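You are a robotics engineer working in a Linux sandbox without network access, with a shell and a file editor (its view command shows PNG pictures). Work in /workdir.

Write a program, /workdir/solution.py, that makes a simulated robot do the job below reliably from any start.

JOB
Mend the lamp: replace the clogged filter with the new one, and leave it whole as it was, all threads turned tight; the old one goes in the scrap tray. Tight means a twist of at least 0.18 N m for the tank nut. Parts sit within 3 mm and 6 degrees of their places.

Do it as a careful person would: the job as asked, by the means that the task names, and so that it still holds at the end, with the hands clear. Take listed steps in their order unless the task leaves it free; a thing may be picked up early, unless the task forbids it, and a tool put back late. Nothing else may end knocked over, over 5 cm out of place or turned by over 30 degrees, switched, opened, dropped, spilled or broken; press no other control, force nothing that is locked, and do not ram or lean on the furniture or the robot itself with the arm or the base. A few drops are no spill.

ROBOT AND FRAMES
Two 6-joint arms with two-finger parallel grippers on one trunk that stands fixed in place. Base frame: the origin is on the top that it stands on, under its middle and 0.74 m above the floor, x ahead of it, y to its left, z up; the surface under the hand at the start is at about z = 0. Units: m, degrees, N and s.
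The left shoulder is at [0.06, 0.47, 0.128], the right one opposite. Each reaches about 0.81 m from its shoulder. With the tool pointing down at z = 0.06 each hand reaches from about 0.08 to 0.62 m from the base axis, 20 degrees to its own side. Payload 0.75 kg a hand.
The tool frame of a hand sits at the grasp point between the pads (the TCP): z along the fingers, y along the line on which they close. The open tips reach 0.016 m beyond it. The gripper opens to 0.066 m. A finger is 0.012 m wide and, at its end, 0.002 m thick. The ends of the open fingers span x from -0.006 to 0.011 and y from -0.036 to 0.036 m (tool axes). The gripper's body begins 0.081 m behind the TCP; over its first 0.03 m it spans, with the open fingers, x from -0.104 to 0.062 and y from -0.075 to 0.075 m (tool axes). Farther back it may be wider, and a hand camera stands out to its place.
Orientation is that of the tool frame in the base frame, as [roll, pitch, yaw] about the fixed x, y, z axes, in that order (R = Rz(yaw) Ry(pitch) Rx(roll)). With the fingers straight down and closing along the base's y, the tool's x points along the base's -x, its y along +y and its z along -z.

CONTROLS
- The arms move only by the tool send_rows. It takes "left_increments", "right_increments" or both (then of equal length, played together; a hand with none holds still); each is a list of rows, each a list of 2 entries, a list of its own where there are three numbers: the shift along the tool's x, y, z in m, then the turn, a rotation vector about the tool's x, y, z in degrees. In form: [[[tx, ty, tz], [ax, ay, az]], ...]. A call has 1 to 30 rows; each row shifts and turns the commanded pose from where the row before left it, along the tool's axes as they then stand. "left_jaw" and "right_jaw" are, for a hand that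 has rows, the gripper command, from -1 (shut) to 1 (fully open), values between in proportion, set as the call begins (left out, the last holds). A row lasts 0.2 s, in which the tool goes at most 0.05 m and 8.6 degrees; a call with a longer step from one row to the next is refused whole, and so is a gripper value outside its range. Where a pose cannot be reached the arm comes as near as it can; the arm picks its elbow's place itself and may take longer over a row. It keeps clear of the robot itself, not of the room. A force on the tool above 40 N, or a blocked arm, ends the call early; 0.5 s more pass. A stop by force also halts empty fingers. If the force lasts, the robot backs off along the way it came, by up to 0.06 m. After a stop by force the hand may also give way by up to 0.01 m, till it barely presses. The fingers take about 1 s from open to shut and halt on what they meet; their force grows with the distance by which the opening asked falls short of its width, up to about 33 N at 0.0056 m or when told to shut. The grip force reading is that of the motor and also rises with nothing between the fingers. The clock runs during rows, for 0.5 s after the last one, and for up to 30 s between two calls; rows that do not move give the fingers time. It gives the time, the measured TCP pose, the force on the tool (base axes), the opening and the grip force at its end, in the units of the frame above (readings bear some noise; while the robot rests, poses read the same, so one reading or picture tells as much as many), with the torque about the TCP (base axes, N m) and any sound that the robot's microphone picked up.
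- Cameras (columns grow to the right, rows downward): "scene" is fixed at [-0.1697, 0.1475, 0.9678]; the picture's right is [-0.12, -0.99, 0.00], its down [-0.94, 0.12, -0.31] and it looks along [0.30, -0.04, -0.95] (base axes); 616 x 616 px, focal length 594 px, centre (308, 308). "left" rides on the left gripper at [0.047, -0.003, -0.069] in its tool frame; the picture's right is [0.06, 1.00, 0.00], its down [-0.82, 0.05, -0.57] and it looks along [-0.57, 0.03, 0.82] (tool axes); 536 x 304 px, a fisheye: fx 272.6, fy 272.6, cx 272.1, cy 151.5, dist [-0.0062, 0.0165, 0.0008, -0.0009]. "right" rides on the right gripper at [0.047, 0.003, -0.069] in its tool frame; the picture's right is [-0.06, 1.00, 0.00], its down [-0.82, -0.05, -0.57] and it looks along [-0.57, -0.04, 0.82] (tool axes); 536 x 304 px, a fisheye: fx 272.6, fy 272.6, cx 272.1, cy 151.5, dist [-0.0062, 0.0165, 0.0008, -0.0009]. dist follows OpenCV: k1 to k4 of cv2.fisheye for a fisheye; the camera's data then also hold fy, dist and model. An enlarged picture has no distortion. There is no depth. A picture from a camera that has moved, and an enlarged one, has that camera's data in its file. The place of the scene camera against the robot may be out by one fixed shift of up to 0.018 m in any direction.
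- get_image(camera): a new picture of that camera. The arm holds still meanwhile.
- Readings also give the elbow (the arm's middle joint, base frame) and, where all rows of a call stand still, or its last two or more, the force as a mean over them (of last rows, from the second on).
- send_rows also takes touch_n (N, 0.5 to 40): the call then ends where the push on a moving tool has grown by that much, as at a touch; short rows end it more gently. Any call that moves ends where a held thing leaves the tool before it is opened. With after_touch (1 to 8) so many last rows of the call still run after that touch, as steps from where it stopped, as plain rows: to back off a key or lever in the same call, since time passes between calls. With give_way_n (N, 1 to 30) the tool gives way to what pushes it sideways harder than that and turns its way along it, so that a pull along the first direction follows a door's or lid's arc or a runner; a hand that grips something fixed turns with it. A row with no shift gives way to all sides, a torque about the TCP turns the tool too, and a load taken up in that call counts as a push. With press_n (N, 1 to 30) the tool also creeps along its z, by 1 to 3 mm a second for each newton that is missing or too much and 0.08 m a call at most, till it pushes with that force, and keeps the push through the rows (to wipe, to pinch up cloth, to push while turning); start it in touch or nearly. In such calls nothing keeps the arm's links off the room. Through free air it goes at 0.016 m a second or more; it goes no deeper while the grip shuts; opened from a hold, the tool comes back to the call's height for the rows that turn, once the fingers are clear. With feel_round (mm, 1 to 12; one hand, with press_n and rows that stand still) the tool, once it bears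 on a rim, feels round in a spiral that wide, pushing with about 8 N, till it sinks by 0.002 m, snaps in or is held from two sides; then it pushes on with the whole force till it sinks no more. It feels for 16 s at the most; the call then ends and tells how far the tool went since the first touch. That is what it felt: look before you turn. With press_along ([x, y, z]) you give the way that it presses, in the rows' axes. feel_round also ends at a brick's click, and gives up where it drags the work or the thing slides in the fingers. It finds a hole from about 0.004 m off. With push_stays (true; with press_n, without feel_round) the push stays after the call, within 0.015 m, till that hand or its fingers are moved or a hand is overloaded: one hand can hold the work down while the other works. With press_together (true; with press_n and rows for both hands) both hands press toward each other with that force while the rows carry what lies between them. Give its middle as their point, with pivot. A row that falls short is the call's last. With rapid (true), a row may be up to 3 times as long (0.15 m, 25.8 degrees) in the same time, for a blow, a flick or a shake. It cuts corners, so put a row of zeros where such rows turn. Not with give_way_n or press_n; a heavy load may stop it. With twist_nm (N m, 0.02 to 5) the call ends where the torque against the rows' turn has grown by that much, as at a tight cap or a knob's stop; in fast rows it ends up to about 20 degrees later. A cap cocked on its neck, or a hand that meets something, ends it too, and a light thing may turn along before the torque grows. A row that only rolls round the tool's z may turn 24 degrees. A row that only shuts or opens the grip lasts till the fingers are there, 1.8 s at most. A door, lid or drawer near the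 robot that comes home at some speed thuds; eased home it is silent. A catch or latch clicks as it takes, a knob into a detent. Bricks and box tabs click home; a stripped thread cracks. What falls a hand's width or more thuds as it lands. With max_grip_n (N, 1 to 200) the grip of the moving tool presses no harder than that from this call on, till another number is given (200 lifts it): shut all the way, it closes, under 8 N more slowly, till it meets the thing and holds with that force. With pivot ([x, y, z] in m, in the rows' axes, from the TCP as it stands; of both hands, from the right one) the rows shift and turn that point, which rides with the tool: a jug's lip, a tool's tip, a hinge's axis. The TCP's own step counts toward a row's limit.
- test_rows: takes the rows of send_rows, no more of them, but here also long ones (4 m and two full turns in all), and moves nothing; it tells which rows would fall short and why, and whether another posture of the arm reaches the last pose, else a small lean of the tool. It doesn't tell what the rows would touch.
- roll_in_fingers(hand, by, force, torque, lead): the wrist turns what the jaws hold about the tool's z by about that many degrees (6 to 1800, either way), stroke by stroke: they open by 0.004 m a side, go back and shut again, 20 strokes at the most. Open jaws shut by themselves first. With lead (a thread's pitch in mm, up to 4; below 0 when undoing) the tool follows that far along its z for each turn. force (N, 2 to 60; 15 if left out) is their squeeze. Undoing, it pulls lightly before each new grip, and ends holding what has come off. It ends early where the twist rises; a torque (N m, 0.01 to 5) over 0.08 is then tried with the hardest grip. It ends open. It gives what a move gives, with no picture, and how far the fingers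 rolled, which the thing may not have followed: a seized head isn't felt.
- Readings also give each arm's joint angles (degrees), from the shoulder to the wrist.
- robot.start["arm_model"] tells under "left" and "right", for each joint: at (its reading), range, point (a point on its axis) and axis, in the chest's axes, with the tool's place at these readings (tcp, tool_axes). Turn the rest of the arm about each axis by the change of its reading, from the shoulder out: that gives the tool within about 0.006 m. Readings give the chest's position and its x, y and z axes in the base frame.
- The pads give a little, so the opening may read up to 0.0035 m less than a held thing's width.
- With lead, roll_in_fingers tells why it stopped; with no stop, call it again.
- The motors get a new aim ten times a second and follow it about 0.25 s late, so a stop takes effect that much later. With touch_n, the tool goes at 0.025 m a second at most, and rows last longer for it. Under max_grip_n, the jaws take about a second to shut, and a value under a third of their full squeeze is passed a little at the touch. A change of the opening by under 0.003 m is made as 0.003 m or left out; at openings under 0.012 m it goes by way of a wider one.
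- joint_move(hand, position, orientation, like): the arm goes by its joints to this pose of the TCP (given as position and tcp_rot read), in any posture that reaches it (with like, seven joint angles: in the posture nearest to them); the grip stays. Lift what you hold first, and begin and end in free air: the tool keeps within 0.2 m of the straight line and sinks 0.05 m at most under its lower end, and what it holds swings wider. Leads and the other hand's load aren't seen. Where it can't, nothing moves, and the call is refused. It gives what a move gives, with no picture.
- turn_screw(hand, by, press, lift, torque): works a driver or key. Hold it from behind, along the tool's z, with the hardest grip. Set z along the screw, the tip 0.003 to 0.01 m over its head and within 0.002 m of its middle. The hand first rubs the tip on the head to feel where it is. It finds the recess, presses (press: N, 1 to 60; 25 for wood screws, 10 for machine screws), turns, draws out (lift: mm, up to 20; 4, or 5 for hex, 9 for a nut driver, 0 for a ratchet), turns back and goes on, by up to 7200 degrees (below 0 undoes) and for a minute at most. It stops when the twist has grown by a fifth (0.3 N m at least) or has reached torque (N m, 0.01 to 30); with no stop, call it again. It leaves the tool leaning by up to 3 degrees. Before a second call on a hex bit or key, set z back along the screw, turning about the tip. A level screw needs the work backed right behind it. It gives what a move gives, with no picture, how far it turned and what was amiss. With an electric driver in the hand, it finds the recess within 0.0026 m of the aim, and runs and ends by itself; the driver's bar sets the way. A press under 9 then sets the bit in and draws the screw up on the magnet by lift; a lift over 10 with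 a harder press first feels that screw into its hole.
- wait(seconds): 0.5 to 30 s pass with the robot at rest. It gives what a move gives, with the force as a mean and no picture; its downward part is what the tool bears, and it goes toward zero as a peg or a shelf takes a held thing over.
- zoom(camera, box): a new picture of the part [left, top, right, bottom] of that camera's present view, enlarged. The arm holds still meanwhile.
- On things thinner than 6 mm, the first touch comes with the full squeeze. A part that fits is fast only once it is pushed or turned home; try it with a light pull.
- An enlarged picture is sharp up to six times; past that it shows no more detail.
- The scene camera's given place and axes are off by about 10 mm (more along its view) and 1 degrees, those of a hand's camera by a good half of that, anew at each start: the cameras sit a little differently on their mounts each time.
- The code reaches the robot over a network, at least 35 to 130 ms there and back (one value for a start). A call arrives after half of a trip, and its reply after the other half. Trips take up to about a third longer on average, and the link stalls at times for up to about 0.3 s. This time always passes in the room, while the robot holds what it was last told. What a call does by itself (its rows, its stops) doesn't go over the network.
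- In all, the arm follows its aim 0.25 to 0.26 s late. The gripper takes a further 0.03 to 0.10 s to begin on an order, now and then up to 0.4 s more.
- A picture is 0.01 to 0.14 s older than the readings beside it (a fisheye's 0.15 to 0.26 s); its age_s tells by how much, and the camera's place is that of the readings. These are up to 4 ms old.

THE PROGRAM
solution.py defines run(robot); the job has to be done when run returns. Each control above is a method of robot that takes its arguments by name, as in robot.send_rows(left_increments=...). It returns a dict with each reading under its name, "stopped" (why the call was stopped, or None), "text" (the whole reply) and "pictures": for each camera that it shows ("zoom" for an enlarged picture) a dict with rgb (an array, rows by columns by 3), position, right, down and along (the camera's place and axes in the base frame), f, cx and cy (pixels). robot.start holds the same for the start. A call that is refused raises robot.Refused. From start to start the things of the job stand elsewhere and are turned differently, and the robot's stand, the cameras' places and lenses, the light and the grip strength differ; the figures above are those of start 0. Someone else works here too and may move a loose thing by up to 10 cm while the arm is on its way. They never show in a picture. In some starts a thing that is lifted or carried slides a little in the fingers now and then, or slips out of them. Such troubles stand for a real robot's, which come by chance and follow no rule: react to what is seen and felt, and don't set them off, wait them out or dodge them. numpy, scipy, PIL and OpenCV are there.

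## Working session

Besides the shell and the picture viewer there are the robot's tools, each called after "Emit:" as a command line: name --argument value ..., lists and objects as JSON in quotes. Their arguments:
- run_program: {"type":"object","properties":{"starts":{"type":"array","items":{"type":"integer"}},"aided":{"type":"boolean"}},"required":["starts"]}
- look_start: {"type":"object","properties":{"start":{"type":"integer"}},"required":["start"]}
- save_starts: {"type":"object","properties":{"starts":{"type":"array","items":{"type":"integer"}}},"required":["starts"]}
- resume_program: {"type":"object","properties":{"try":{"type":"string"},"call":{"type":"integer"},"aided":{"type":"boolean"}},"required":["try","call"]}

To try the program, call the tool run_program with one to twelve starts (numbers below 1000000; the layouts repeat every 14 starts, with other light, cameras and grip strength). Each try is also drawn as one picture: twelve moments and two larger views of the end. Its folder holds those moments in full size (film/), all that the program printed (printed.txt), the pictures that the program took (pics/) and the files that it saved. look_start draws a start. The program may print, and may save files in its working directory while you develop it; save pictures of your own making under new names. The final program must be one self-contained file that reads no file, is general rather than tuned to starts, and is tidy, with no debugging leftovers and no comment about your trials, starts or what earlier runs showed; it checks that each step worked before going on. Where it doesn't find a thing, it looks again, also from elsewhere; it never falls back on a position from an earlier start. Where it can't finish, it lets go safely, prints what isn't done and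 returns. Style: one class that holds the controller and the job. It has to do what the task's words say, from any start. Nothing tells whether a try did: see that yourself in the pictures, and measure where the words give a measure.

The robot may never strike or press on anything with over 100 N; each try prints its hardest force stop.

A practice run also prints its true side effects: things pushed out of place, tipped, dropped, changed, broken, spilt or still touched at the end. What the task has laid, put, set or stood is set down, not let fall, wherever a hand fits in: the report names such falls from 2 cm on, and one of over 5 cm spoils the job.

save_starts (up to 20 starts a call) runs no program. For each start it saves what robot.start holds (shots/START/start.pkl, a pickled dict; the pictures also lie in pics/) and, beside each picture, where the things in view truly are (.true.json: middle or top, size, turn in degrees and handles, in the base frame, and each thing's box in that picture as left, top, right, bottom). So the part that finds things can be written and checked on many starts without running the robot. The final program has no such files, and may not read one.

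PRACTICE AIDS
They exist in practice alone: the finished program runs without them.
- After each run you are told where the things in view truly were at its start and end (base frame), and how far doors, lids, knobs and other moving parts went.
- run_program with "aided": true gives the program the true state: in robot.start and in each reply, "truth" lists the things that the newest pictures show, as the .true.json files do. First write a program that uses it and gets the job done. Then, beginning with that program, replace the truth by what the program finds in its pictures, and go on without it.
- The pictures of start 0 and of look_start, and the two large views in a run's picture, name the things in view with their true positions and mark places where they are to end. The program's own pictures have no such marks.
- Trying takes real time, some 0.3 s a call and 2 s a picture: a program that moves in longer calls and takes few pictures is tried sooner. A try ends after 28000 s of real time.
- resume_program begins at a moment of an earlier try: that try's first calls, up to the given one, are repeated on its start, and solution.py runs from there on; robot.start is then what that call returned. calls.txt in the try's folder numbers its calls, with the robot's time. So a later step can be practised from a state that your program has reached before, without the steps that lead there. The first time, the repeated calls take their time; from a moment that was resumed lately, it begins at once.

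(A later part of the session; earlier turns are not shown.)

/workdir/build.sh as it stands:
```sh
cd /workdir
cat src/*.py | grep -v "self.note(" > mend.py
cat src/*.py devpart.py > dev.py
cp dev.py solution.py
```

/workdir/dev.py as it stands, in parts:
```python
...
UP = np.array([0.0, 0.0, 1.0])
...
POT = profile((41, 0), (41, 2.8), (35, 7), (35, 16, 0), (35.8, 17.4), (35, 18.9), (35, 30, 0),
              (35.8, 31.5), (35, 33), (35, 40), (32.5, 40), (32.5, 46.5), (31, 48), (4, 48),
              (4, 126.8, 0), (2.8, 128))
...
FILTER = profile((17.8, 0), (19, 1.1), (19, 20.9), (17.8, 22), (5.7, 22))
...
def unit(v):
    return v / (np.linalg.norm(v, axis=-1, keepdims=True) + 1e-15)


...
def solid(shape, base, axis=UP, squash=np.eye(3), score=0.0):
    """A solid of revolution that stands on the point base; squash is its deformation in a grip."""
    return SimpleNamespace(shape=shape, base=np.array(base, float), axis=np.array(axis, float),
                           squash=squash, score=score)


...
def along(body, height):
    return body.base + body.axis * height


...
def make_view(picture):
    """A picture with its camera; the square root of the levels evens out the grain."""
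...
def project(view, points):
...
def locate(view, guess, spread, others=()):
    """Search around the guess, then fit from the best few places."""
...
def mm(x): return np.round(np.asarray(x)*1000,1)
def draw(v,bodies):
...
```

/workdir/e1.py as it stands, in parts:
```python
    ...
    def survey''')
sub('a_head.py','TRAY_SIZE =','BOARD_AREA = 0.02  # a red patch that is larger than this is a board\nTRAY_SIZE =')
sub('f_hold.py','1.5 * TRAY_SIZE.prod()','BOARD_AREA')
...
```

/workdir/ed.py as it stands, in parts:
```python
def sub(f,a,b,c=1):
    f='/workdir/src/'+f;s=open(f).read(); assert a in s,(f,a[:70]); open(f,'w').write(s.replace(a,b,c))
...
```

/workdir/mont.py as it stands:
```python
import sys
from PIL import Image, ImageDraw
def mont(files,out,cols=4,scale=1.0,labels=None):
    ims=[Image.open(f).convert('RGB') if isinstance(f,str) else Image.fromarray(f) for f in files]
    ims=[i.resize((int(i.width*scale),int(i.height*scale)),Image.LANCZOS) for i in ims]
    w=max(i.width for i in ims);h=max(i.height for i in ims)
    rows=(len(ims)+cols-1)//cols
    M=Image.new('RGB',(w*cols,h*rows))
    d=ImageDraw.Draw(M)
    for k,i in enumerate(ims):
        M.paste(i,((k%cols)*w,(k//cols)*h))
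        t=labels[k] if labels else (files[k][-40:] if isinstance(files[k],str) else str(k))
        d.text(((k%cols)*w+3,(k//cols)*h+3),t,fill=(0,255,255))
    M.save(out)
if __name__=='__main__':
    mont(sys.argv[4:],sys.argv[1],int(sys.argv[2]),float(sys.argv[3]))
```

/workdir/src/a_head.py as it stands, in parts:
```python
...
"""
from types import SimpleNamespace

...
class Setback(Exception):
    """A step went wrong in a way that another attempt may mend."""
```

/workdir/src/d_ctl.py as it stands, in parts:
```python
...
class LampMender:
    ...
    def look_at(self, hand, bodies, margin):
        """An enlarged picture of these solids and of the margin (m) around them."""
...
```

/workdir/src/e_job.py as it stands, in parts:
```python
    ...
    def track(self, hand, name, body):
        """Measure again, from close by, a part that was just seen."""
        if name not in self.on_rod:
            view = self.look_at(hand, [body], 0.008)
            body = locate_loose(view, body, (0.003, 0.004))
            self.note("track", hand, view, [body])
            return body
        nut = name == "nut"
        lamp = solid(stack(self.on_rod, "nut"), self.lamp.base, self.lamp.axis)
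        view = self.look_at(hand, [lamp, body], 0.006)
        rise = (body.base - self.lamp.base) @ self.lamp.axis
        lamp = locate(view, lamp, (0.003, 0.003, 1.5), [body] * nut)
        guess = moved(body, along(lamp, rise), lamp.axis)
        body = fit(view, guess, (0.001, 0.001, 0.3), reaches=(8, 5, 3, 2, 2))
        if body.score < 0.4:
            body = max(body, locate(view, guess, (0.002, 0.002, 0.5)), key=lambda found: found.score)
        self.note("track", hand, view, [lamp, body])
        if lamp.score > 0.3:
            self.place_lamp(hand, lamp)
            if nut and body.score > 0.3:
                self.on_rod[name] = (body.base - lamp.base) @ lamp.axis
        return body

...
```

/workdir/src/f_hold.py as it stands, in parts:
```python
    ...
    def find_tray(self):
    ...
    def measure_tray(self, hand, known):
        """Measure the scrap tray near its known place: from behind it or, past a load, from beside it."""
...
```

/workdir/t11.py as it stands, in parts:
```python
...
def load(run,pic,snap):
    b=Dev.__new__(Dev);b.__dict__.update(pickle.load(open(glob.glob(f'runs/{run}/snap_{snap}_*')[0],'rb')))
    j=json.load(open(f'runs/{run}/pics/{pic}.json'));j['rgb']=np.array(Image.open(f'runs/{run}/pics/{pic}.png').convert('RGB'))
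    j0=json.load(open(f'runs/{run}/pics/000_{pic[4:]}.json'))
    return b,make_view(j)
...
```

```bash
cd /workdir && sed -n 162,190p src/f_hold.py && cat ed.py
```

```text
        self.loose[name] = body

    def find_tray(self):
        for lookout in sorted(LOOKOUTS, key=lambda other: other != "ahead"):
            for hand in SIDE:
                self.withdraw(OTHER[hand])
                self.set_jaw(hand, FULL_OPENING)
                self.go_lookout(hand, lookout)
                tray = tray_in(self.snap(hand), self.stand[hand][2], 0.8)
                self.note("tray", hand, None, [], lookout, tray.middle * 1000 if tray else "none")
                if tray:
                    return tray
        raise Setback("the scrap tray is not to be seen")

    def measure_tray(self, hand, known):
        """Measure the scrap tray near its known place: from behind it or, past a load, from beside it."""
        self.withdraw(OTHER[hand])
        for back, aside in ((0.05, 0.17), (0.04, 0.11), (0.09, 0.17), (0.01, 0.17)):
            offset = (-back, aside * SIDE[hand], 0.24) if self.held[hand] else (-back - 0.02, 0, 0.22)
            self.travel(hand, known.middle + offset, pointing_down(180))
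            tray = tray_in(self.snap(hand), self.stand[hand][2], 0.65)
            self.note("tray", hand, None, [], back, tray.middle * 1000 if tray else "none")
            if tray and np.linalg.norm(tray.middle - known.middle) < 0.12:
                return tray
        raise Setback("the scrap tray is not where it was")

    # ---- on the rod

    def post(self, watcher, bearing):
def sub(f,a,b,c=1):
    f='/workdir/src/'+f;s=open(f).read(); assert a in s,(f,a[:70]); open(f,'w').write(s.replace(a,b,c))
def between(f,a,b,new):
    f='/workdir/src/'+f;s=open(f).read(); i=s.index(a); j=s.index(b,i) if b else len(s); open(f,'w').write(s[:i]+new+s[j:])
```

```bash
cd /workdir && python3 - <<'E'
from ed import *
sub('f_hold.py','''    def find_tray(self):
''','''    def find_tray(self):
        """Look round for the scrap tray; a sighting counts once a look from close by bears it out."""
''')
sub('f_hold.py','''                if tray:
                    return tray
        raise Setback("the scrap tray is not to be seen")''','''                if tray:
                    with suppress(Setback):
                        return self.measure_tray("left" if tray.middle[1] > 0 else "right", tray)
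        raise Setback("the scrap tray is not to be seen")''')
sub('a_head.py','from types import','from contextlib import suppress\nfrom types import')
sub('f_hold.py','''            view = self.look_at(hand, [body], 0.008)
            body = locate_loose''','''            view = self.look_at(hand, [body], 0.008)
            body = locate_loose''') if 0 else None
E
sh build.sh && python3 lint.py; grep -n -B3 -A6 "body = locate_loose(view, body, (0.003" src/*.py
```

```text
undefined {'suppress'}
undefined attrs set()
unused set()
long []
src/e_job.py-176-        """Measure again, from close by, a part that was just seen."""
src/e_job.py-177-        if name not in self.on_rod:
src/e_job.py-178-            view = self.look_at(hand, [body], 0.008)
src/e_job.py:179:            body = locate_loose(view, body, (0.003, 0.004))
src/e_job.py-180-            self.note("track", hand, view, [body])
src/e_job.py-181-            return body
src/e_job.py-182-        nut = name == "nut"
src/e_job.py-183-        lamp = solid(stack(self.on_rod, "nut"), self.lamp.base, self.lamp.axis)
src/e_job.py-184-        view = self.look_at(hand, [lamp, body], 0.006)
src/e_job.py-185-        rise = (body.base - self.lamp.base) @ self.lamp.axis
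```

Emit:
run_program --starts '[119,128,137,140,141,142,143,144,145,146]'

```text
start 119: the program ran to its end; ended at 1357 s after 1199 calls; force stops 0; side effects: none; picture: runs/043_start119/film.png
truly, at the start (base frame, m): carbide pot middle [0.189, -0.047, 0.064], turned -95.0 degrees; filter middle [0.038, 0.173, 0.021], turned -8.0 degrees; water tank middle [0.183, -0.047, 0.079], turned -95.0 degrees; tank nut middle [0.189, -0.047, 0.125], turned -95.0 degrees; scrap tray top [0.314, 0.174, 0.004], turned -81.0 degrees; carbide lamp leaflet middle [0.437, -0.142, 0.133], turned -85.0 degrees; scrap tray middle [0.314, 0.174, 0.011], turned -81.0 degrees; carbide lamp parts board middle [0.136, -0.229, 0.005], turned -85.0 degrees; carbide lamp parts board middle [0.065, 0.231, 0.005], turned -110.0 degrees
truly, at the end (base frame, m): carbide pot middle [0.189, -0.046, 0.064], turned -96.0 degrees; filter middle [0.189, -0.046, 0.059], turned -103.0 degrees; filter cup middle [0.189, -0.046, 0.064], turned -96.0 degrees; water tank middle [0.184, -0.046, 0.079], turned -95.0 degrees; tank nut middle [0.189, -0.046, 0.125], turned 28.0 degrees; clogged filter middle [0.319, 0.185, 0.015], turned 9.0 degrees; scrap tray top [0.314, 0.174, 0.004], turned -81.0 degrees; carbide lamp parts board middle [0.065, 0.231, 0.005], turned -110.0 degrees; carbide lamp parts board middle [0.136, -0.229, 0.005], turned -85.0 degrees; scrap tray middle [0.314, 0.174, 0.011], turned -81.0 degrees; carbide lamp leaflet middle [0.437, -0.142, 0.133], turned -85.0 degrees
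The lamp is mended.

start 128: the program ran to its end; ended at 1257 s after 750 calls; force stops 0; side effects: cb filter is still touched; picture: runs/043_start128/film.png
truly, at the start (base frame, m): carbide pot middle [0.171, 0.02, 0.064], turned -95.0 degrees; filter middle [0.085, 0.22, 0.021], turned -28.0 degrees; water tank middle [0.166, 0.02, 0.079], turned -95.0 degrees; tank nut middle [0.171, 0.02, 0.125], turned -95.0 degrees; scrap tray top [0.301, 0.19, 0.004], turned -79.0 degrees; scrap tray middle [0.301, 0.19, 0.011], turned -79.0 degrees; carbide lamp parts board middle [0.066, 0.231, 0.005], turned -70.0 degrees; carbide lamp leaflet middle [0.429, -0.185, 0.133], turned -92.0 degrees
truly, at the end (base frame, m): carbide pot middle [0.168, 0.018, 0.064], turned -90.0 degrees; filter middle [-0.013, 0.118, 0.232], turned -36.0 degrees; filter cup middle [0.002, -0.152, 0.018], turned -91.0 degrees; water tank middle [0.103, -0.247, 0.049], turned -15.0 degrees; tank nut middle [-0.033, -0.235, 0.017], turned -10.0 degrees; clogged filter middle [0.291, 0.182, 0.015], turned -156.0 degrees; scrap tray top [0.301, 0.19, 0.004], turned -79.0 degrees; carbide lamp parts board middle [0.046, -0.203, 0.005], turned -86.0 degrees; carbide lamp parts board middle [0.066, 0.231, 0.005], turned -70.0 degrees; carbide lamp leaflet middle [0.429, -0.185, 0.133], turned -92.0 degrees; scrap tray middle [0.301, 0.19, 0.011], turned -79.0 degrees
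Setback: the new filter does not go down the rod.
Setback: the left hand cannot reach [-0.1 -0.   0.2].
Setback: the left hand cannot reach [-0.1 -0.   0.2].
Setback: the left hand cannot reach [-0.1 -0.   0.2].
Setback: the left hand cannot reach [-0.1 -0.   0.2].
Setback: the left hand cannot reach [-0.1 -0.   0.2].
Setback: the left hand cannot reach [-0.1 -0.   0.2].
Setback: the left hand cannot reach [-0.1 -0.   0.2].
Setback: the left hand cannot reach [-0.1 -0.   0.2].
Setback: the left hand cannot reach [-0.1 -0.   0.2].
Setback: the left hand cannot reach [-0.1 -0.   0.2].
Setback: the left hand cannot reach [-0.1 -0.   0.2].
Not done: put the new filter on; put the cup back; put the tank back; turn the tank as it was; screw the nut on tight; stand the lamp as it was.

start 137: the program ran to its end; ended at 1349 s after 1199 calls; force stops 0; side effects: none; picture: runs/043_start137/film.png
truly, at the start (base frame, m): carbide pot middle [0.115, -0.058, 0.064], turned -102.0 degrees; filter middle [0.148, 0.139, 0.021], turned -145.0 degrees; water tank middle [0.11, -0.057, 0.079], turned -102.0 degrees; tank nut middle [0.115, -0.058, 0.125], turned -102.0 degrees; scrap tray top [0.349, 0.203, 0.004], turned -119.0 degrees; carbide lamp leaflet middle [0.488, -0.143, 0.133], turned -83.0 degrees; scrap tray middle [0.349, 0.203, 0.011], turned -119.0 degrees; carbide lamp parts board middle [0.196, -0.254, 0.005], turned -98.0 degrees; carbide lamp parts board middle [0.107, 0.21, 0.005], turned -89.0 degrees
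truly, at the end (base frame, m): carbide pot middle [0.116, -0.059, 0.064], turned -103.0 degrees; filter middle [0.116, -0.059, 0.059], turned -148.0 degrees; water tank middle [0.111, -0.058, 0.079], turned -102.0 degrees; tank nut middle [0.116, -0.059, 0.125], turned 34.0 degrees; clogged filter middle [0.349, 0.203, 0.015], turned -128.0 degrees; scrap tray top [0.349, 0.203, 0.004], turned -119.0 degrees; carbide lamp parts board middle [0.107, 0.21, 0.005], turned -89.0 degrees; carbide lamp parts board middle [0.196, -0.254, 0.005], turned -98.0 degrees; scrap tray middle [0.349, 0.203, 0.011], turned -119.0 degrees; carbide lamp leaflet middle [0.488, -0.143, 0.133], turned -83.0 degrees
The lamp is mended.

start 140: the program ran to its end; ended at 1393 s after 1272 calls; force stops 0; side effects: none; picture: runs/043_start140/film.png
truly, at the start (base frame, m): carbide pot middle [0.166, -0.025, 0.064], turned -160.0 degrees; filter middle [0.009, 0.206, 0.021], turned -47.0 degrees; water tank middle [0.164, -0.02, 0.079], turned -160.0 degrees; tank nut middle [0.166, -0.025, 0.125], turned -160.0 degrees; scrap tray top [0.317, 0.166, 0.004], turned -103.0 degrees; carbide lamp leaflet middle [0.424, -0.16, 0.133], turned -83.0 degrees; scrap tray middle [0.317, 0.166, 0.011], turned -103.0 degrees; carbide lamp parts board middle [0.134, -0.235, 0.005], turned -99.0 degrees; carbide lamp parts board middle [0.076, 0.23, 0.005], turned -83.0 degrees
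truly, at the end (base frame, m): carbide pot middle [0.167, -0.026, 0.064], turned -160.0 degrees; filter middle [0.166, -0.026, 0.059], turned -123.0 degrees; filter cup middle [0.166, -0.026, 0.064], turned 132.0 degrees; water tank middle [0.164, -0.02, 0.079], turned -159.0 degrees; tank nut middle [0.167, -0.026, 0.125], turned -145.0 degrees; clogged filter middle [0.306, 0.161, 0.015], turned -94.0 degrees; scrap tray top [0.317, 0.166, 0.004], turned -103.0 degrees; carbide lamp parts board middle [0.076, 0.23, 0.005], turned -83.0 degrees; carbide lamp parts board middle [0.134, -0.235, 0.005], turned -99.0 degrees; scrap tray middle [0.317, 0.166, 0.011], turned -103.0 degrees; carbide lamp leaflet middle [0.424, -0.16, 0.133], turned -83.0 degrees
Setback: the tank slipped out of the fingers.
The lamp is mended.

start 141: the program ran to its end; ended at 1361 s after 1142 calls; force stops 0; side effects: none; picture: runs/043_start141/film.png
truly, at the start (base frame, m): carbide pot middle [0.172, -0.031, 0.064], turned -85.0 degrees; filter middle [0.145, 0.126, 0.019], turned -49.0 degrees; water tank middle [0.166, -0.031, 0.079], turned -85.0 degrees; tank nut middle [0.172, -0.031, 0.125], turned -85.0 degrees; scrap tray top [0.321, 0.165, 0.004], turned -101.0 degrees; carbide lamp leaflet middle [0.394, -0.153, 0.133], turned -79.0 degrees; scrap tray middle [0.321, 0.165, 0.011], turned -101.0 degrees; carbide lamp parts board middle [0.099, 0.245, 0.005], turned -93.0 degrees; carbide lamp parts board middle [0.099, -0.254, 0.005], turned -101.0 degrees
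truly, at the end (base frame, m): carbide pot middle [0.171, -0.031, 0.064], turned -83.0 degrees; filter middle [0.172, -0.03, 0.059], turned -56.0 degrees; filter cup middle [0.171, -0.03, 0.064], turned -82.0 degrees; water tank middle [0.166, -0.031, 0.079], turned -85.0 degrees; tank nut middle [0.171, -0.031, 0.125], turned 40.0 degrees; clogged filter middle [0.313, 0.16, 0.015], turned 2.0 degrees; scrap tray top [0.321, 0.165, 0.004], turned -101.0 degrees; carbide lamp parts board middle [0.099, -0.254, 0.005], turned -101.0 degrees; carbide lamp parts board middle [0.099, 0.245, 0.005], turned -93.0 degrees; carbide lamp leaflet middle [0.394, -0.153, 0.133], turned -79.0 degrees; scrap tray middle [0.321, 0.165, 0.011], turned -101.0 degrees
Setback: the cup slipped out of the fingers.
The lamp is mended.

start 142: the program ran to its end; ended at 1399 s after 1238 calls; force stops 0; side effects: none; picture: runs/043_start142/film.png
truly, at the start (base frame, m): carbide pot middle [0.171, 0.02, 0.064], turned -95.0 degrees; filter middle [0.085, 0.22, 0.021], turned -28.0 degrees; water tank middle [0.166, 0.02, 0.079], turned -95.0 degrees; tank nut middle [0.171, 0.02, 0.125], turned -95.0 degrees; scrap tray top [0.301, 0.19, 0.004], turned -79.0 degrees; carbide lamp leaflet middle [0.429, -0.185, 0.133], turned -92.0 degrees; scrap tray middle [0.301, 0.19, 0.011], turned -79.0 degrees; carbide lamp parts board middle [0.066, 0.231, 0.005], turned -70.0 degrees; carbide lamp parts board middle [0.046, -0.203, 0.005], turned -86.0 degrees
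truly, at the end (base frame, m): carbide pot middle [0.169, 0.019, 0.064], turned -94.0 degrees; filter middle [0.169, 0.019, 0.059], turned 34.0 degrees; filter cup middle [0.169, 0.019, 0.064], turned 56.0 degrees; water tank middle [0.164, 0.02, 0.079], turned -94.0 degrees; tank nut middle [0.169, 0.019, 0.125], turned -79.0 degrees; clogged filter middle [0.291, 0.183, 0.015], turned -159.0 degrees; scrap tray top [0.301, 0.189, 0.004], turned -79.0 degrees; carbide lamp parts board middle [0.066, 0.231, 0.005], turned -70.0 degrees; carbide lamp parts board middle [0.046, -0.203, 0.005], turned -86.0 degrees; scrap tray middle [0.301, 0.189, 0.011], turned -79.0 degrees; carbide lamp leaflet middle [0.429, -0.185, 0.133], turned -92.0 degrees
The lamp is mended.

start 143: the program ran to its end; ended at 1437 s after 1208 calls; force stops 0; side effects: none; picture: runs/043_start143/film.png
truly, at the start (base frame, m): carbide pot middle [0.136, 0.006, 0.064], turned -82.0 degrees; filter middle [0.092, 0.194, 0.021], turned -60.0 degrees; water tank middle [0.131, 0.005, 0.079], turned -82.0 degrees; tank nut middle [0.136, 0.006, 0.125], turned -82.0 degrees; scrap tray top [0.319, 0.258, 0.004], turned -82.0 degrees; scrap tray middle [0.319, 0.258, 0.011], turned -82.0 degrees; carbide lamp parts board middle [0.101, 0.226, 0.005], turned -98.0 degrees
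truly, at the end (base frame, m): carbide pot middle [0.137, 0.006, 0.064], turned -80.0 degrees; filter middle [0.136, 0.007, 0.059], turned -63.0 degrees; filter cup middle [0.137, 0.007, 0.064], turned -81.0 degrees; water tank middle [0.131, 0.006, 0.079], turned -81.0 degrees; tank nut middle [0.137, 0.006, 0.125], turned 58.0 degrees; clogged filter middle [0.314, 0.252, 0.015], turned -71.0 degrees; scrap tray top [0.319, 0.258, 0.004], turned -82.0 degrees; carbide lamp parts board middle [0.101, 0.226, 0.005], turned -98.0 degrees; carbide lamp parts board middle [0.095, -0.187, 0.005], turned -85.0 degrees; scrap tray middle [0.319, 0.258, 0.011], turned -82.0 degrees; carbide lamp leaflet middle [0.424, -0.09, 0.133], turned -83.0 degrees
The lamp is mended.

start 144: the program ran to its end; ended at 1372 s after 1215 calls; force stops 0; side effects: none; picture: runs/043_start144/film.png
truly, at the start (base frame, m): carbide pot middle [0.169, 0.006, 0.064], turned -22.0 degrees; filter middle [0.053, 0.131, 0.018], turned 35.0 degrees; water tank middle [0.167, 0.001, 0.079], turned -22.0 degrees; tank nut middle [0.169, 0.006, 0.125], turned -22.0 degrees; scrap tray top [0.32, 0.18, 0.004], turned -104.0 degrees; scrap tray middle [0.32, 0.18, 0.011], turned -104.0 degrees; carbide lamp parts board middle [0.085, 0.25, 0.005], turned -90.0 degrees; carbide lamp leaflet middle [0.369, -0.145, 0.133], turned -93.0 degrees; carbide lamp parts board middle [0.092, -0.25, 0.005], turned -91.0 degrees
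truly, at the end (base frame, m): carbide pot middle [0.169, 0.007, 0.064], turned -24.0 degrees; filter middle [0.169, 0.007, 0.059], turned -121.0 degrees; filter cup middle [0.169, 0.007, 0.064], turned -161.0 degrees; water tank middle [0.167, 0.002, 0.079], turned -23.0 degrees; tank nut middle [0.169, 0.007, 0.125], turned 120.0 degrees; clogged filter middle [0.311, 0.178, 0.015], turned 39.0 degrees; scrap tray top [0.32, 0.18, 0.004], turned -104.0 degrees; carbide lamp parts board middle [0.085, 0.25, 0.005], turned -90.0 degrees; carbide lamp parts board middle [0.092, -0.25, 0.005], turned -91.0 degrees; carbide lamp leaflet middle [0.369, -0.145, 0.133], turned -93.0 degrees; scrap tray middle [0.32, 0.18, 0.011], turned -104.0 degrees
The lamp is mended.

start 145: the program ran to its end; ended at 1422 s after 1235 calls; force stops 0; side effects: none; picture: runs/043_start145/film.png
truly, at the start (base frame, m): carbide pot middle [0.156, -0.057, 0.064], turned -87.0 degrees; filter middle [0.013, 0.145, 0.021], turned 134.0 degrees; water tank middle [0.151, -0.057, 0.079], turned -87.0 degrees; tank nut middle [0.156, -0.057, 0.125], turned -87.0 degrees; scrap tray top [0.246, 0.193, 0.004], turned -89.0 degrees; carbide lamp leaflet middle [0.328, -0.187, 0.133], turned -88.0 degrees; scrap tray middle [0.246, 0.193, 0.011], turned -89.0 degrees; carbide lamp parts board middle [0.06, -0.242, 0.005], turned -86.0 degrees; carbide lamp parts board middle [0.017, 0.2, 0.005], turned -86.0 degrees
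truly, at the end (base frame, m): carbide pot middle [0.157, -0.057, 0.064], turned -86.0 degrees; filter middle [0.156, -0.056, 0.059], turned 132.0 degrees; water tank middle [0.151, -0.057, 0.079], turned -86.0 degrees; tank nut middle [0.157, -0.057, 0.125], turned 37.0 degrees; clogged filter middle [0.25, 0.19, 0.015], turned -65.0 degrees; scrap tray top [0.246, 0.193, 0.004], turned -89.0 degrees; carbide lamp parts board middle [0.06, -0.242, 0.005], turned -86.0 degrees; carbide lamp parts board middle [0.017, 0.2, 0.005], turned -86.0 degrees; carbide lamp leaflet middle [0.328, -0.187, 0.133], turned -88.0 degrees; scrap tray middle [0.246, 0.193, 0.011], turned -89.0 degrees
The lamp is mended.

start 146: the program ran to its end; ended at 1443 s after 1169 calls; force stops 0; side effects: none; picture: runs/043_start146/film.png
truly, at the start (base frame, m): carbide pot middle [0.199, -0.015, 0.064], turned -84.0 degrees; filter middle [0.079, 0.167, 0.021], turned 167.0 degrees; water tank middle [0.194, -0.016, 0.079], turned -84.0 degrees; tank nut middle [0.199, -0.015, 0.125], turned -84.0 degrees; scrap tray top [0.286, 0.246, 0.004], turned -96.0 degrees; carbide lamp leaflet middle [0.404, -0.136, 0.133], turned -97.0 degrees; scrap tray middle [0.286, 0.246, 0.011], turned -96.0 degrees; carbide lamp parts board middle [0.064, 0.215, 0.005], turned -100.0 degrees; carbide lamp parts board middle [0.1, -0.213, 0.005], turned -102.0 degrees
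truly, at the end (base frame, m): carbide pot middle [0.201, -0.016, 0.064], turned -85.0 degrees; filter middle [0.201, -0.016, 0.059], turned -104.0 degrees; filter cup middle [0.2, -0.016, 0.064], turned -84.0 degrees; water tank middle [0.195, -0.016, 0.079], turned -84.0 degrees; tank nut middle [0.201, -0.016, 0.125], turned 49.0 degrees; clogged filter middle [0.28, 0.245, 0.015], turned 179.0 degrees; scrap tray top [0.286, 0.246, 0.004], turned -96.0 degrees; carbide lamp parts board middle [0.064, 0.215, 0.005], turned -100.0 degrees; carbide lamp parts board middle [0.1, -0.213, 0.005], turned -102.0 degrees; scrap tray middle [0.286, 0.246, 0.011], turned -96.0 degrees; carbide lamp leaflet middle [0.404, -0.136, 0.133], turned -97.0 degrees
The lamp is mended.
```

```bash
cd /workdir && awk '/DONE lay the clogged/{f=1} f' runs/043_start128/log.txt | cut -c1-170 | head -120
```

```text
505 DONE lay the clogged filter in the scrap tray 
508 n132 recognise l | 0.77 [ 96.1 226.2   8.2] t[-0.1  0.1] new filter 0.7
513 n133 track l | 0.81 [ 95.5 229.2   8.3] t[0.1 0.2]
   miss [-0.9  2.5 -0.6] 0.51
516 n134 track l | 0.79 [ 95.4 229.4   8.3] t[0.1 0.2]
   miss [-0.8 -0.   0.4] 0.26
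520 n135 hold l | 0.72 [ 94.9 231.7  32.3] t[0.4 0.2] [0.6 0.2 0.1]
524 n136 recognise r | 0.61 [165.6  15.5  -1.8] t[ 3.2 -2.3] lamp 0.94
528 n137 hold l | 0.72 [174.2  27.3 142.7] t[-0.1 -0.5] [ 0.2 -0.7  0.3]
529 n138 hold l | 0.76 [174.2  27.3 142.7] t[-0.  -0.5] [-0.  0.  0.]
529 n139 w 0.87 0.76 [ -0.5   2.3 145.9] [-0.  -0.5]
530   M [ -0.5   2.3 145.9] [-0.  -0.3] [ 0.2  0.5 -0.4] Fz -3 
533 n140 hold l | 0.74 [174.7  24.  139.9] t[-0.3  0.5] [ 0. -0.  0.]
533 n141 w 0.82 0.74 [ -0.3  -1.1 143.1] [-0.3  0.5]
534   M [ -0.2  -1.  143. ] [-0.2  0.6] [ 0.1  0.2 -0.2] Fz 6 
535 n142 hold l | 0.74 [174.7  24.  139.9] t[-0.3  0.5] [ 0. -0.  0.]
535 n143 w 0.82 0.74 [ -0.3  -1.1 143.1] [-0.3  0.5]
536   M [ -0.3  -1.  143. ] [-0.3  0.6] [-0.1  0.   0. ] Fz 6 
539 n144 hold l | 0.73 [175.5  24.9 129.6] t[-0.1 -0.1] [-0.  0. -0.]
539 n145 w 0.82 0.73 [  0.7  -0.4 132.5] [-0.1 -0.1]
540   M [  0.7  -0.3 132.5] [-0.1 -0. ] [-0.  -0.1  0.1] Fz 3 
545 n146 recognise r | 0.64 [174.   18.5   1.1] t[ 3.7 -0.4] lamp 0.97
546 n147 hold l | 0.73 [175.5  24.9 129.5] t[-0.1 -0.1] [0. 0. 0.]
546 n148 w 0.82 0.73 [  0.7  -0.4 132.5] [-0.1 -0.1]
547   M [  0.7  -0.4 132.5] [-0.1 -0. ] [-0.  -0.1 -0. ] Fz 4 
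550 n149 hold l | 0.76 [175.3  26.1 127.4] t[ 0.4 -0.6] [-0. -0.  0.]
550 n150 w 0.85 0.76 [  0.4   0.9 130.4] [ 0.4 -0.6]
551   M [  0.4   0.9 130.4] [ 0.4 -0.6] [ 0.  -0.   0.1] Fz -3 
554 n151 hold l | 0.77 [175.1  26.  130. ] t[ 0.5 -0.7] [ 0.  0. -0.]
554 n152 w 0.85 0.77 [  0.5   0.7 133.1] [ 0.5 -0.7]
555   M [  0.4   0.7 133. ] [ 0.5 -0.7] [ 0.3 -0.   0. ] Fz -5 
558 n153 hold l | 0.77 [174.9  25.7 130.4] t[ 0.6 -0.6] [-0. -0.  0.]
558 n154 w 0.82 0.77 [  0.1   0.3 133.4] [ 0.6 -0.6]
559   M [  0.1   0.4 133.4] [ 0.6 -0.6] [-0.  0.  0.] Fz -2 
562 n155 hold l | 0.42 [174.7  25.2 120.8] t[ 6.3 -6.5] [-0.2  1.8 -0.2]
562 n156 w 0.77 0.42 [ -0.3  -0.1 123.8] [ 6.2 -6.5]
563   M [ -0.2  -0.1 123.8] [ 6.3 -6.4] [ 0.   0.1 -0.3] Fz -0 
566 n157 hold l | 0.36 [174.1  21.5 118.1] t[ 0.3 -0.2] [-0.7 -0.8  0.3]
566 n158 w 0.81 0.36 [ -2.3  -4.2 122. ] [ 0.3 -0.2]
567   M [ -1.6  -3.9 121.3] [ 0.3 -0.2] [ 0.   0.1 -0.2] Fz 6 
570 n159 hold l | 0.33 [173.1  21.1 119.1] t[-2.9 -8.3] [-1.8 -0.8  2.8]
570 n160 w 0.83 0.33 [ -3.5  -4.5 122.8] [-2.9 -8.3]
571   M [ -3.   -4.4 122.4] [-2.9 -8.3] [ 0.1  0.1 -0.2] Fz 5 
Setback: the new filter does not go down the rod.
571 RECOVER  [('left', array([174.1,  25.5, 137.9])), ('right', array([ 169.4, -145.5,  142.4]))]
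588 n161 recognise r | 0.64 [185.   16.4   1.3] t[ 1.5 -0.9] lamp 0.99
589 n162 shared r | 0.00 [-120.   -30.    -2.5] t[0. 0.]
Setback: the left hand cannot reach [-0.1 -0.   0.2].
590 RECOVER  [('left', array([  0.4, 124.4, 234.7])), ('right', array([ 120. , -250. ,  241.4]))]
604 n163 recognise r | 0.64 [184.8  16.4   0.5] t[ 1.6 -0.8] lamp 0.99
605 n164 shared r | 0.00 [-120.   -30.    -2.5] t[0. 0.]
Setback: the left hand cannot reach [-0.1 -0.   0.2].
606 RECOVER  [('left', array([  0.1, 125.6, 234.2])), ('right', array([ 120. , -250.2,  240.3]))]
620 n165 recognise r | 0.65 [184.5  16.    0.9] t[ 1.6 -0.8] lamp 0.99
621 n166 shared r | 0.00 [-120.   -30.    -2.5] t[0. 0.]
Setback: the left hand cannot reach [-0.1 -0.   0.2].
622 RECOVER  [('left', array([ -0.2, 127. , 235.5])), ('right', array([ 120.1, -250.2,  240.3]))]
636 n167 recognise r | 0.64 [184.6  16.4   1. ] t[ 1.6 -0.8] lamp 0.99
637 n168 shared r | 0.00 [-120.   -30.    -2.5] t[0. 0.]
Setback: the left hand cannot reach [-0.1 -0.   0.2].
638 RECOVER  [('left', array([ -0.9, 123.9, 237.1])), ('right', array([ 118.9, -249.9,  240.1]))]
652 n169 recognise r | 0.64 [185.1  16.3   0.7] t[ 1.5 -0.8] lamp 0.99
653 n170 shared r | 0.00 [-120.   -30.    -2.5] t[0. 0.]
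Setback: the left hand cannot reach [-0.1 -0.   0.2].
668 n171 recognise r | 0.65 [185.   16.6   0.6] t[ 1.5 -0.8] lamp 0.99
669 n172 shared r | 0.00 [-120.   -30.    -2.5] t[0. 0.]
Setback: the left hand cannot reach [-0.1 -0.   0.2].
684 n173 recognise r | 0.65 [184.6  16.2   1.4] t[ 1.5 -0.8] lamp 0.99
685 n174 shared r | 0.00 [-120.   -30.    -2.5] t[0. 0.]
Setback: the left hand cannot reach [-0.1 -0.   0.2].
700 n175 recognise r | 0.65 [184.   16.8   0.9] t[ 1.6 -0.8] lamp 0.97
701 n176 shared r | 0.00 [-120.   -30.    -2.5] t[0. 0.]
Setback: the left hand cannot reach [-0.1 -0.   0.2].
716 n177 recognise r | 0.64 [184.6  16.6   1. ] t[ 1.6 -0.8] lamp 0.99
717 n178 shared r | 0.00 [-120.   -30.    -2.5] t[0. 0.]
Setback: the left hand cannot reach [-0.1 -0.   0.2].
732 n179 recognise r | 0.65 [184.9  16.6   1. ] t[ 1.5 -0.8] lamp 0.99
733 n180 shared r | 0.00 [-120.   -30.    -2.5] t[0. 0.]
Setback: the left hand cannot reach [-0.1 -0.   0.2].
748 n181 recognise r | 0.65 [185.   16.7   1.2] t[ 1.6 -0.8] lamp 0.97
749 n182 shared r | 0.00 [-120.   -30.    -2.5] t[0. 0.]
Setback: the left hand cannot reach [-0.1 -0.   0.2].
Not done: put the new filter on; put the cup back; put the tank back; turn the tank as it was; screw the nut on tight; stand the lamp as it was.
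```

```bash
cd /workdir && python3 mont.py m1.png 4 0.62 runs/043_start128/n15[3-9]_*.jpg runs/043_start128/n160_*.jpg && ls runs/043_start128/pics | sed -n '/^55[0-9]/,/^59[0-9]/p' | grep png | tr '\n' ' '
```

```text
553_left.png 557_zoom.png 558_left.png 562_zoom.png 565_zoom.png 569_zoom.png 573_zoom.png 577_zoom.png 578_zoom.png 579_zoom.png 582_zoom.png 583_zoom.png 584_zoom.png 585_zoom.png 589_zoom.png 
```

View /workdir/m1.png

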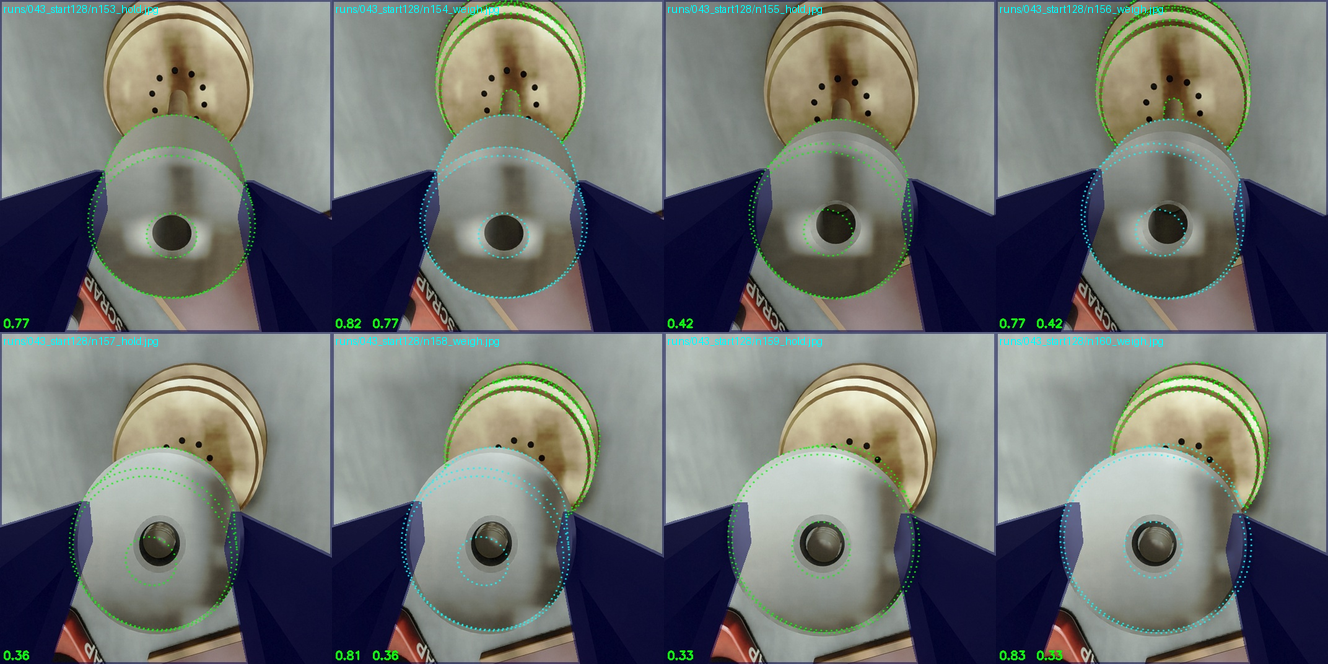

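```bash
cd /workdir && ls runs/043_start128/pics | grep png | sed -n '/^589/,$p' | tr '\n' ' '; sed -n 555,590p runs/043_start128/calls.txt | cut -c1-150; cat t11.py; cat t10.py
```

```text
589_zoom.png 590_zoom.png 595_zoom.png 596_zoom.png 597_zoom.png 600_zoom.png 601_zoom.png 604_zoom.png 605_zoom.png 608_zoom.png 609_zoom.png 612_zoom.png 613_zoom.png 616_zoom.png 617_zoom.png 620_zoom.png 621_zoom.png 630_left.png 633_left.png 636_left.png 639_zoom.png 640_right.png 647_left.png 650_left.png 653_left.png 656_zoom.png 657_right.png 664_left.png 667_left.png 670_left.png 673_zoom.png 674_right.png 681_left.png 684_left.png 687_left.png 690_zoom.png 691_right.png 698_left.png 701_left.png 704_left.png 707_zoom.png 708_right.png 715_left.png 718_left.png 721_left.png 724_zoom.png 725_right.png 732_left.png 735_left.png 738_left.png 741_zoom.png 742_right.png 749_left.png 752_left.png 755_left.png 758_zoom.png 759_right.png 765_left.png 768_left.png 772_left.png 775_zoom.png 776_right.png 782_left.png 785_left.png 788_left.png 791_zoom.png 792_right.png 799_left.png 802_left.png 805_left.png 808_zoom.png 809_right.png 555 686.3 s zoom
556 687.6 s send_rows
557 688.8 s wait
558 688.9 s zoom
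559 689.6 s zoom
560 691.9 s send_rows
561 693.0 s wait
562 693.1 s zoom
563 694.1 s zoom
564 695.9 s send_rows
565 697.0 s wait
566 697.0 s zoom
567 698.0 s zoom
568 699.5 s send_rows
569 700.5 s wait
570 700.6 s zoom
571 701.6 s zoom
572 703.1 s send_rows
573 704.4 s send_rows
574 708.2 s send_rows
575 710.2 s send_rows
576 713.0 s send_rows
577 714.4 s send_rows
578 715.5 s wait
579 715.6 s get_image
580 717.1 s send_rows
581 718.2 s wait
582 718.3 s get_image
583 722.0 s send_rows
584 723.2 s wait
585 723.4 s get_image
586 727.0 s send_rows
587 728.1 s wait
588 728.2 s zoom
589 729.1 s get_image
590 762.5 s send_rows
import sys,json,pickle,glob
from dev import *
from PIL import Image
def load(run,pic,snap):
    b=Dev.__new__(Dev);b.__dict__.update(pickle.load(open(glob.glob(f'runs/{run}/snap_{snap}_*')[0],'rb')))
    j=json.load(open(f'runs/{run}/pics/{pic}.json'));j['rgb']=np.array(Image.open(f'runs/{run}/pics/{pic}.png').convert('RGB'))
    j0=json.load(open(f'runs/{run}/pics/000_{pic[4:]}.json'))
    return b,make_view(j)
if __name__=='__main__':
    ims=[]
    for pic in('417_right','420_right','423_right'):
        b,v=load('041_start119',pic,370)
        P=patches(v,'red',0.01);print([round(p.sum()*CELL**2,4) for p in P])
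        m=coloured(cv2.GaussianBlur(v.rgb,(0,0),1),'red');im=v.rgb.copy();im[m]=(0,255,0);ims.append(im)
    cv2.imwrite('m1.png',np.hstack(ims)[::,::,::-1])
    b,v=load('041_start119','417_right',370)
    for p in((250,220),(300,220),(340,220),(340,180)):print(v.rgb[p[1]-2:p[1]+3,p[0]-2:p[0]+3].mean((0,1)))
import sys,glob,re
import numpy as np
for part,start,mouth in (('filter','lay the clogged',128),('cup','put the new filter',114),('tank','put the cup back',95),('nut','turn the tank',128)):
    print(part)
    for d in sorted(glob.glob(sys.argv[1])):
        on=False;seq=[]
        for l in open(d+'/log.txt'):
            if 'DONE' in l: on=start in l
            if on and '  M ' in l:
                v=[float(x) for x in re.findall(r'-?\d+\.\d*',l.split(' M ')[1])[:5]]
                e=128-mouth
                off=np.hypot(v[0]+e*np.radians(v[3]),v[1]+e*np.radians(v[4]))
                if mouth-9<v[2]<mouth+3: seq.append('%.1f@%.1f'%(off,v[2]-mouth))
        print('  ',d[-3:],*seq)
```

```bash
cd /workdir && P=runs/043_start128/pics; python3 mont.py m1.png 3 0.8 $P/590_zoom.png $P/609_zoom.png $P/613_zoom.png $P/617_zoom.png $P/621_zoom.png $P/608_zoom.png; python3 mont.py m2.png 2 1.0 $P/630_left.png $P/633_left.png $P/636_left.png $P/640_right.png; python3 t10.py 'runs/04[13]_*'
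```

```text
filter
   118 0.7@-6.6
   119 1.0@-2.7
   126 0.6@-2.8 3.2@-7.7
   127
   128 1.8@-1.5 1.2@-7.4
   129 0.2@-2.7
   130 1.4@-2.8
   132 1.6@-1.3 3.5@0.1 2.4@2.5 0.8@-3.3
   137 1.0@-2.6
   138
   119 1.6@2.9 0.7@-3.6
   128 1.0@2.4 0.2@-4.2 4.2@-6.7 5.3@-5.6
   137 0.8@-7.1
   140
   141 1.4@-5.7
   142 0.5@2.4 0.8@-2.6
   143 0.7@-2.7
   144 1.4@-2.5
   145 0.3@-7.3
   146 0.7@-3.4
cup
   118 0.6@-1.7
   119
   126 1.0@-2.4
   127 1.2@-1.8
   128 1.0@-1.4 0.9@-1.6 0.3@-6.3
   129 1.2@-1.2 1.0@-6.1
   130 0.5@-6.9
   132 1.1@-3.7
   137 0.9@-1.9
   138
   119 0.6@-3.4
   128
   137 0.7@-1.8
   140 0.8@-5.6
   141 0.6@-4.3
   142 0.5@-2.4
   143 0.8@-1.7
   144 1.1@-1.9
   145 0.3@2.5 0.3@2.4 1.4@-1.4 1.3@-1.5 1.0@-1.8 1.4@-1.8
   146 0.4@-4.9
tank
   118 1.6@-2.7
   119
   126 3.4@2.7 1.6@-2.9 1.0@-3.6 0.3@-7.9
   127 1.1@-1.4 1.6@-3.7
   128 0.7@-3.8 0.3@-7.9
   129 1.3@-1.9
   130 0.2@-6.8
   132 1.0@-3.4
   137 0.7@2.7 0.7@-4.0
   138
   119 0.9@-4.4
   128
   137 0.8@-4.5
   140 0.9@-2.8
   141 1.2@-1.8
   142 2.4@-2.6
   143 1.6@1.7 1.8@-3.1
   144 2.3@-4.3
   145 0.8@-5.2
   146 2.2@0.1 2.9@-2.2
nut
   118 0.4@-2.7
   119
   126 0.4@-2.5
   127 0.2@-2.8
   128 1.1@-2.7
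   129 0.1@-2.7
   130 0.4@-2.8
   132 0.4@-2.6
   137 0.4@-2.6
   138
   119 0.5@-2.9
   128
   137 0.3@-2.6
   140 0.5@-2.7
   141 0.7@-2.5
   142 1.8@0.4 0.7@-2.6
   143 1.4@2.0 0.6@-2.7
   144 0.2@-2.7
   145 0.3@2.7 0.3@-2.8
   146 0.7@-2.6
```

View /workdir/m1.png

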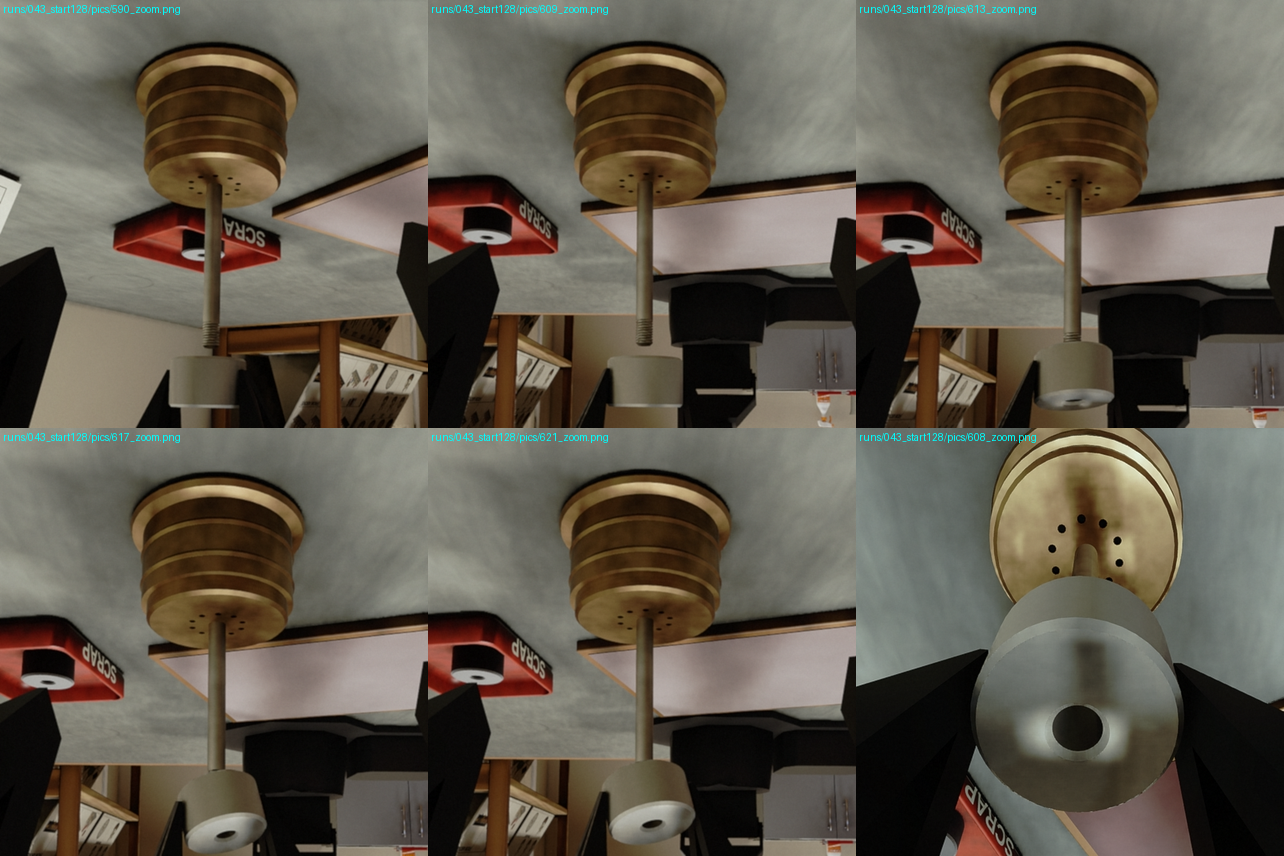

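View /workdir/m2.png

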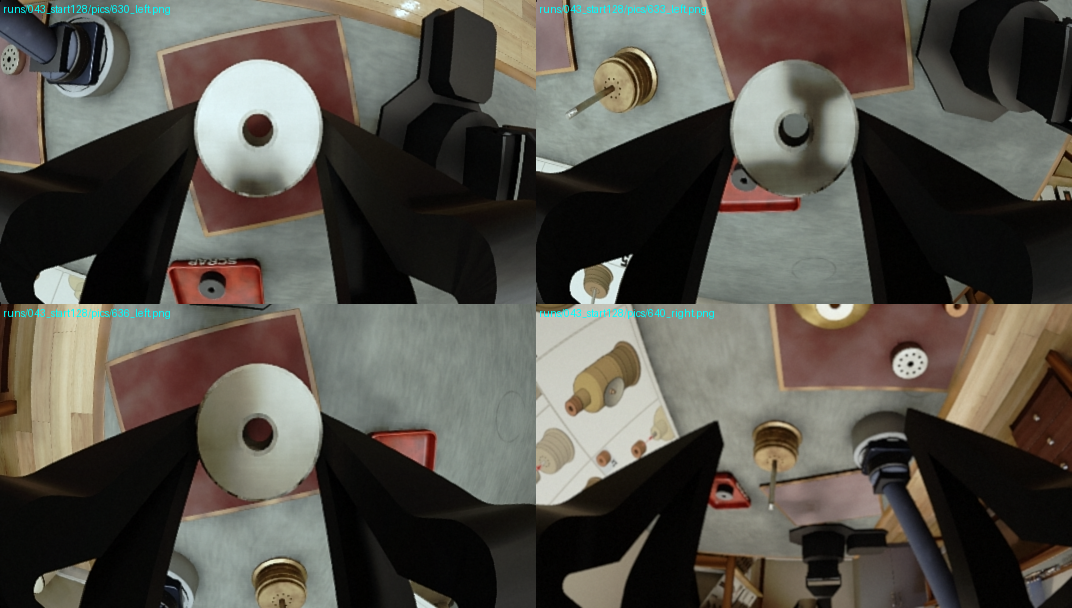

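```bash
cd /workdir && cat > t15.py <<'E'
import sys,json,pickle,glob
from dev import *
from PIL import Image
def V(run,pic):
    j=json.load(open(f'runs/{run}/pics/{pic}.json'));j['rgb']=np.array(Image.open(f'runs/{run}/pics/{pic}.png').convert('RGB'));return make_view(j)
ims=[]
for pic,h in (('590',.1325),('597',.1325),('601',.130),('605',.133),('609',.133),('613',.124),('617',.121),('621',.122)):
    v=V('043_start128',pic+'_zoom')
    lamp=solid(POT,(0.17,0.018,0))
    for sp in (0.015,0.004): lamp=locate(v,lamp,(sp,sp,5))
    best=None
    for tilt in (0,12,24):
        ax=unit(lamp.axis+np.tan(np.radians(tilt))*np.array([.7,-.7,0]))
        f=locate(v,solid(FILTER,along(lamp,h),ax),(0.002,0.002,4))
        if best is None or f.score>best.score: best=f
    f=best
    lamp=locate(v,lamp,(0.002,0.002,1.5),[f])
    hh=(f.base-lamp.base)@lamp.axis
    d=f.base-along(lamp,hh);s=unit((f.base-v.eye)*[1,1,0]);a=np.cross(s,UP)
    print(pic,'%.2f %.2f'%(lamp.score,f.score),mm(d),mm(hh),'across',a[:2].round(2),mm(d@a),'tilt',np.degrees((f.axis-lamp.axis)[:2]))
    im=draw(v,[lamp,f]);u=project(v,f.base).astype(int);im=np.pad(im,((100,100),(100,100),(0,0)))[u[1]+20:u[1]+200,u[0]+10:u[0]+190];ims.append(cv2.resize(im,None,fx=1.9,fy=1.9))
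cv2.imwrite('m1.png',np.vstack([np.hstack(ims[:4]),np.hstack(ims[4:])])[:,:,::-1])
E
python3 t15.py
```

```text
590 0.63 0.55 [-0.2  0.1  0. ] 134.2 across [ 0.8 -0.6] -0.2 tilt [-0.9 -0.9]
597 0.66 0.60 [ 1.1 -0.2 -0.1] 133.9 across [ 1.  -0.1] 1.1 tilt [-0.5 -1. ]
601 0.65 0.56 [ 1.   0.4 -0.1] 131.4 across [ 1.  -0.1] 0.9 tilt [ 0.2 -0.5]
605 0.66 0.61 [ 1.  -0.2 -0.1] 134.3 across [ 1.  -0.1] 1.0 tilt [ 0.3 -0.9]
609 0.65 0.63 [ 0.6 -0.1 -0. ] 134.7 across [ 1.  -0.1] 0.6 tilt [ 0.6 -1.2]
613 0.67 0.39 [ 0.9 -0.1 -0.1] 124.2 across [ 1.  -0.1] 0.9 tilt [-2.6 -6.5]
617 0.69 0.28 [-1.1 -0.1  0.1] 115.4 across [ 1.  -0.1] -1.1 tilt [0.6 2.8]
621 0.70 0.26 [-3.7  0.3  0.2] 126.6 across [ 1. -0.] -3.7 tilt [-1.4  0.6]
```

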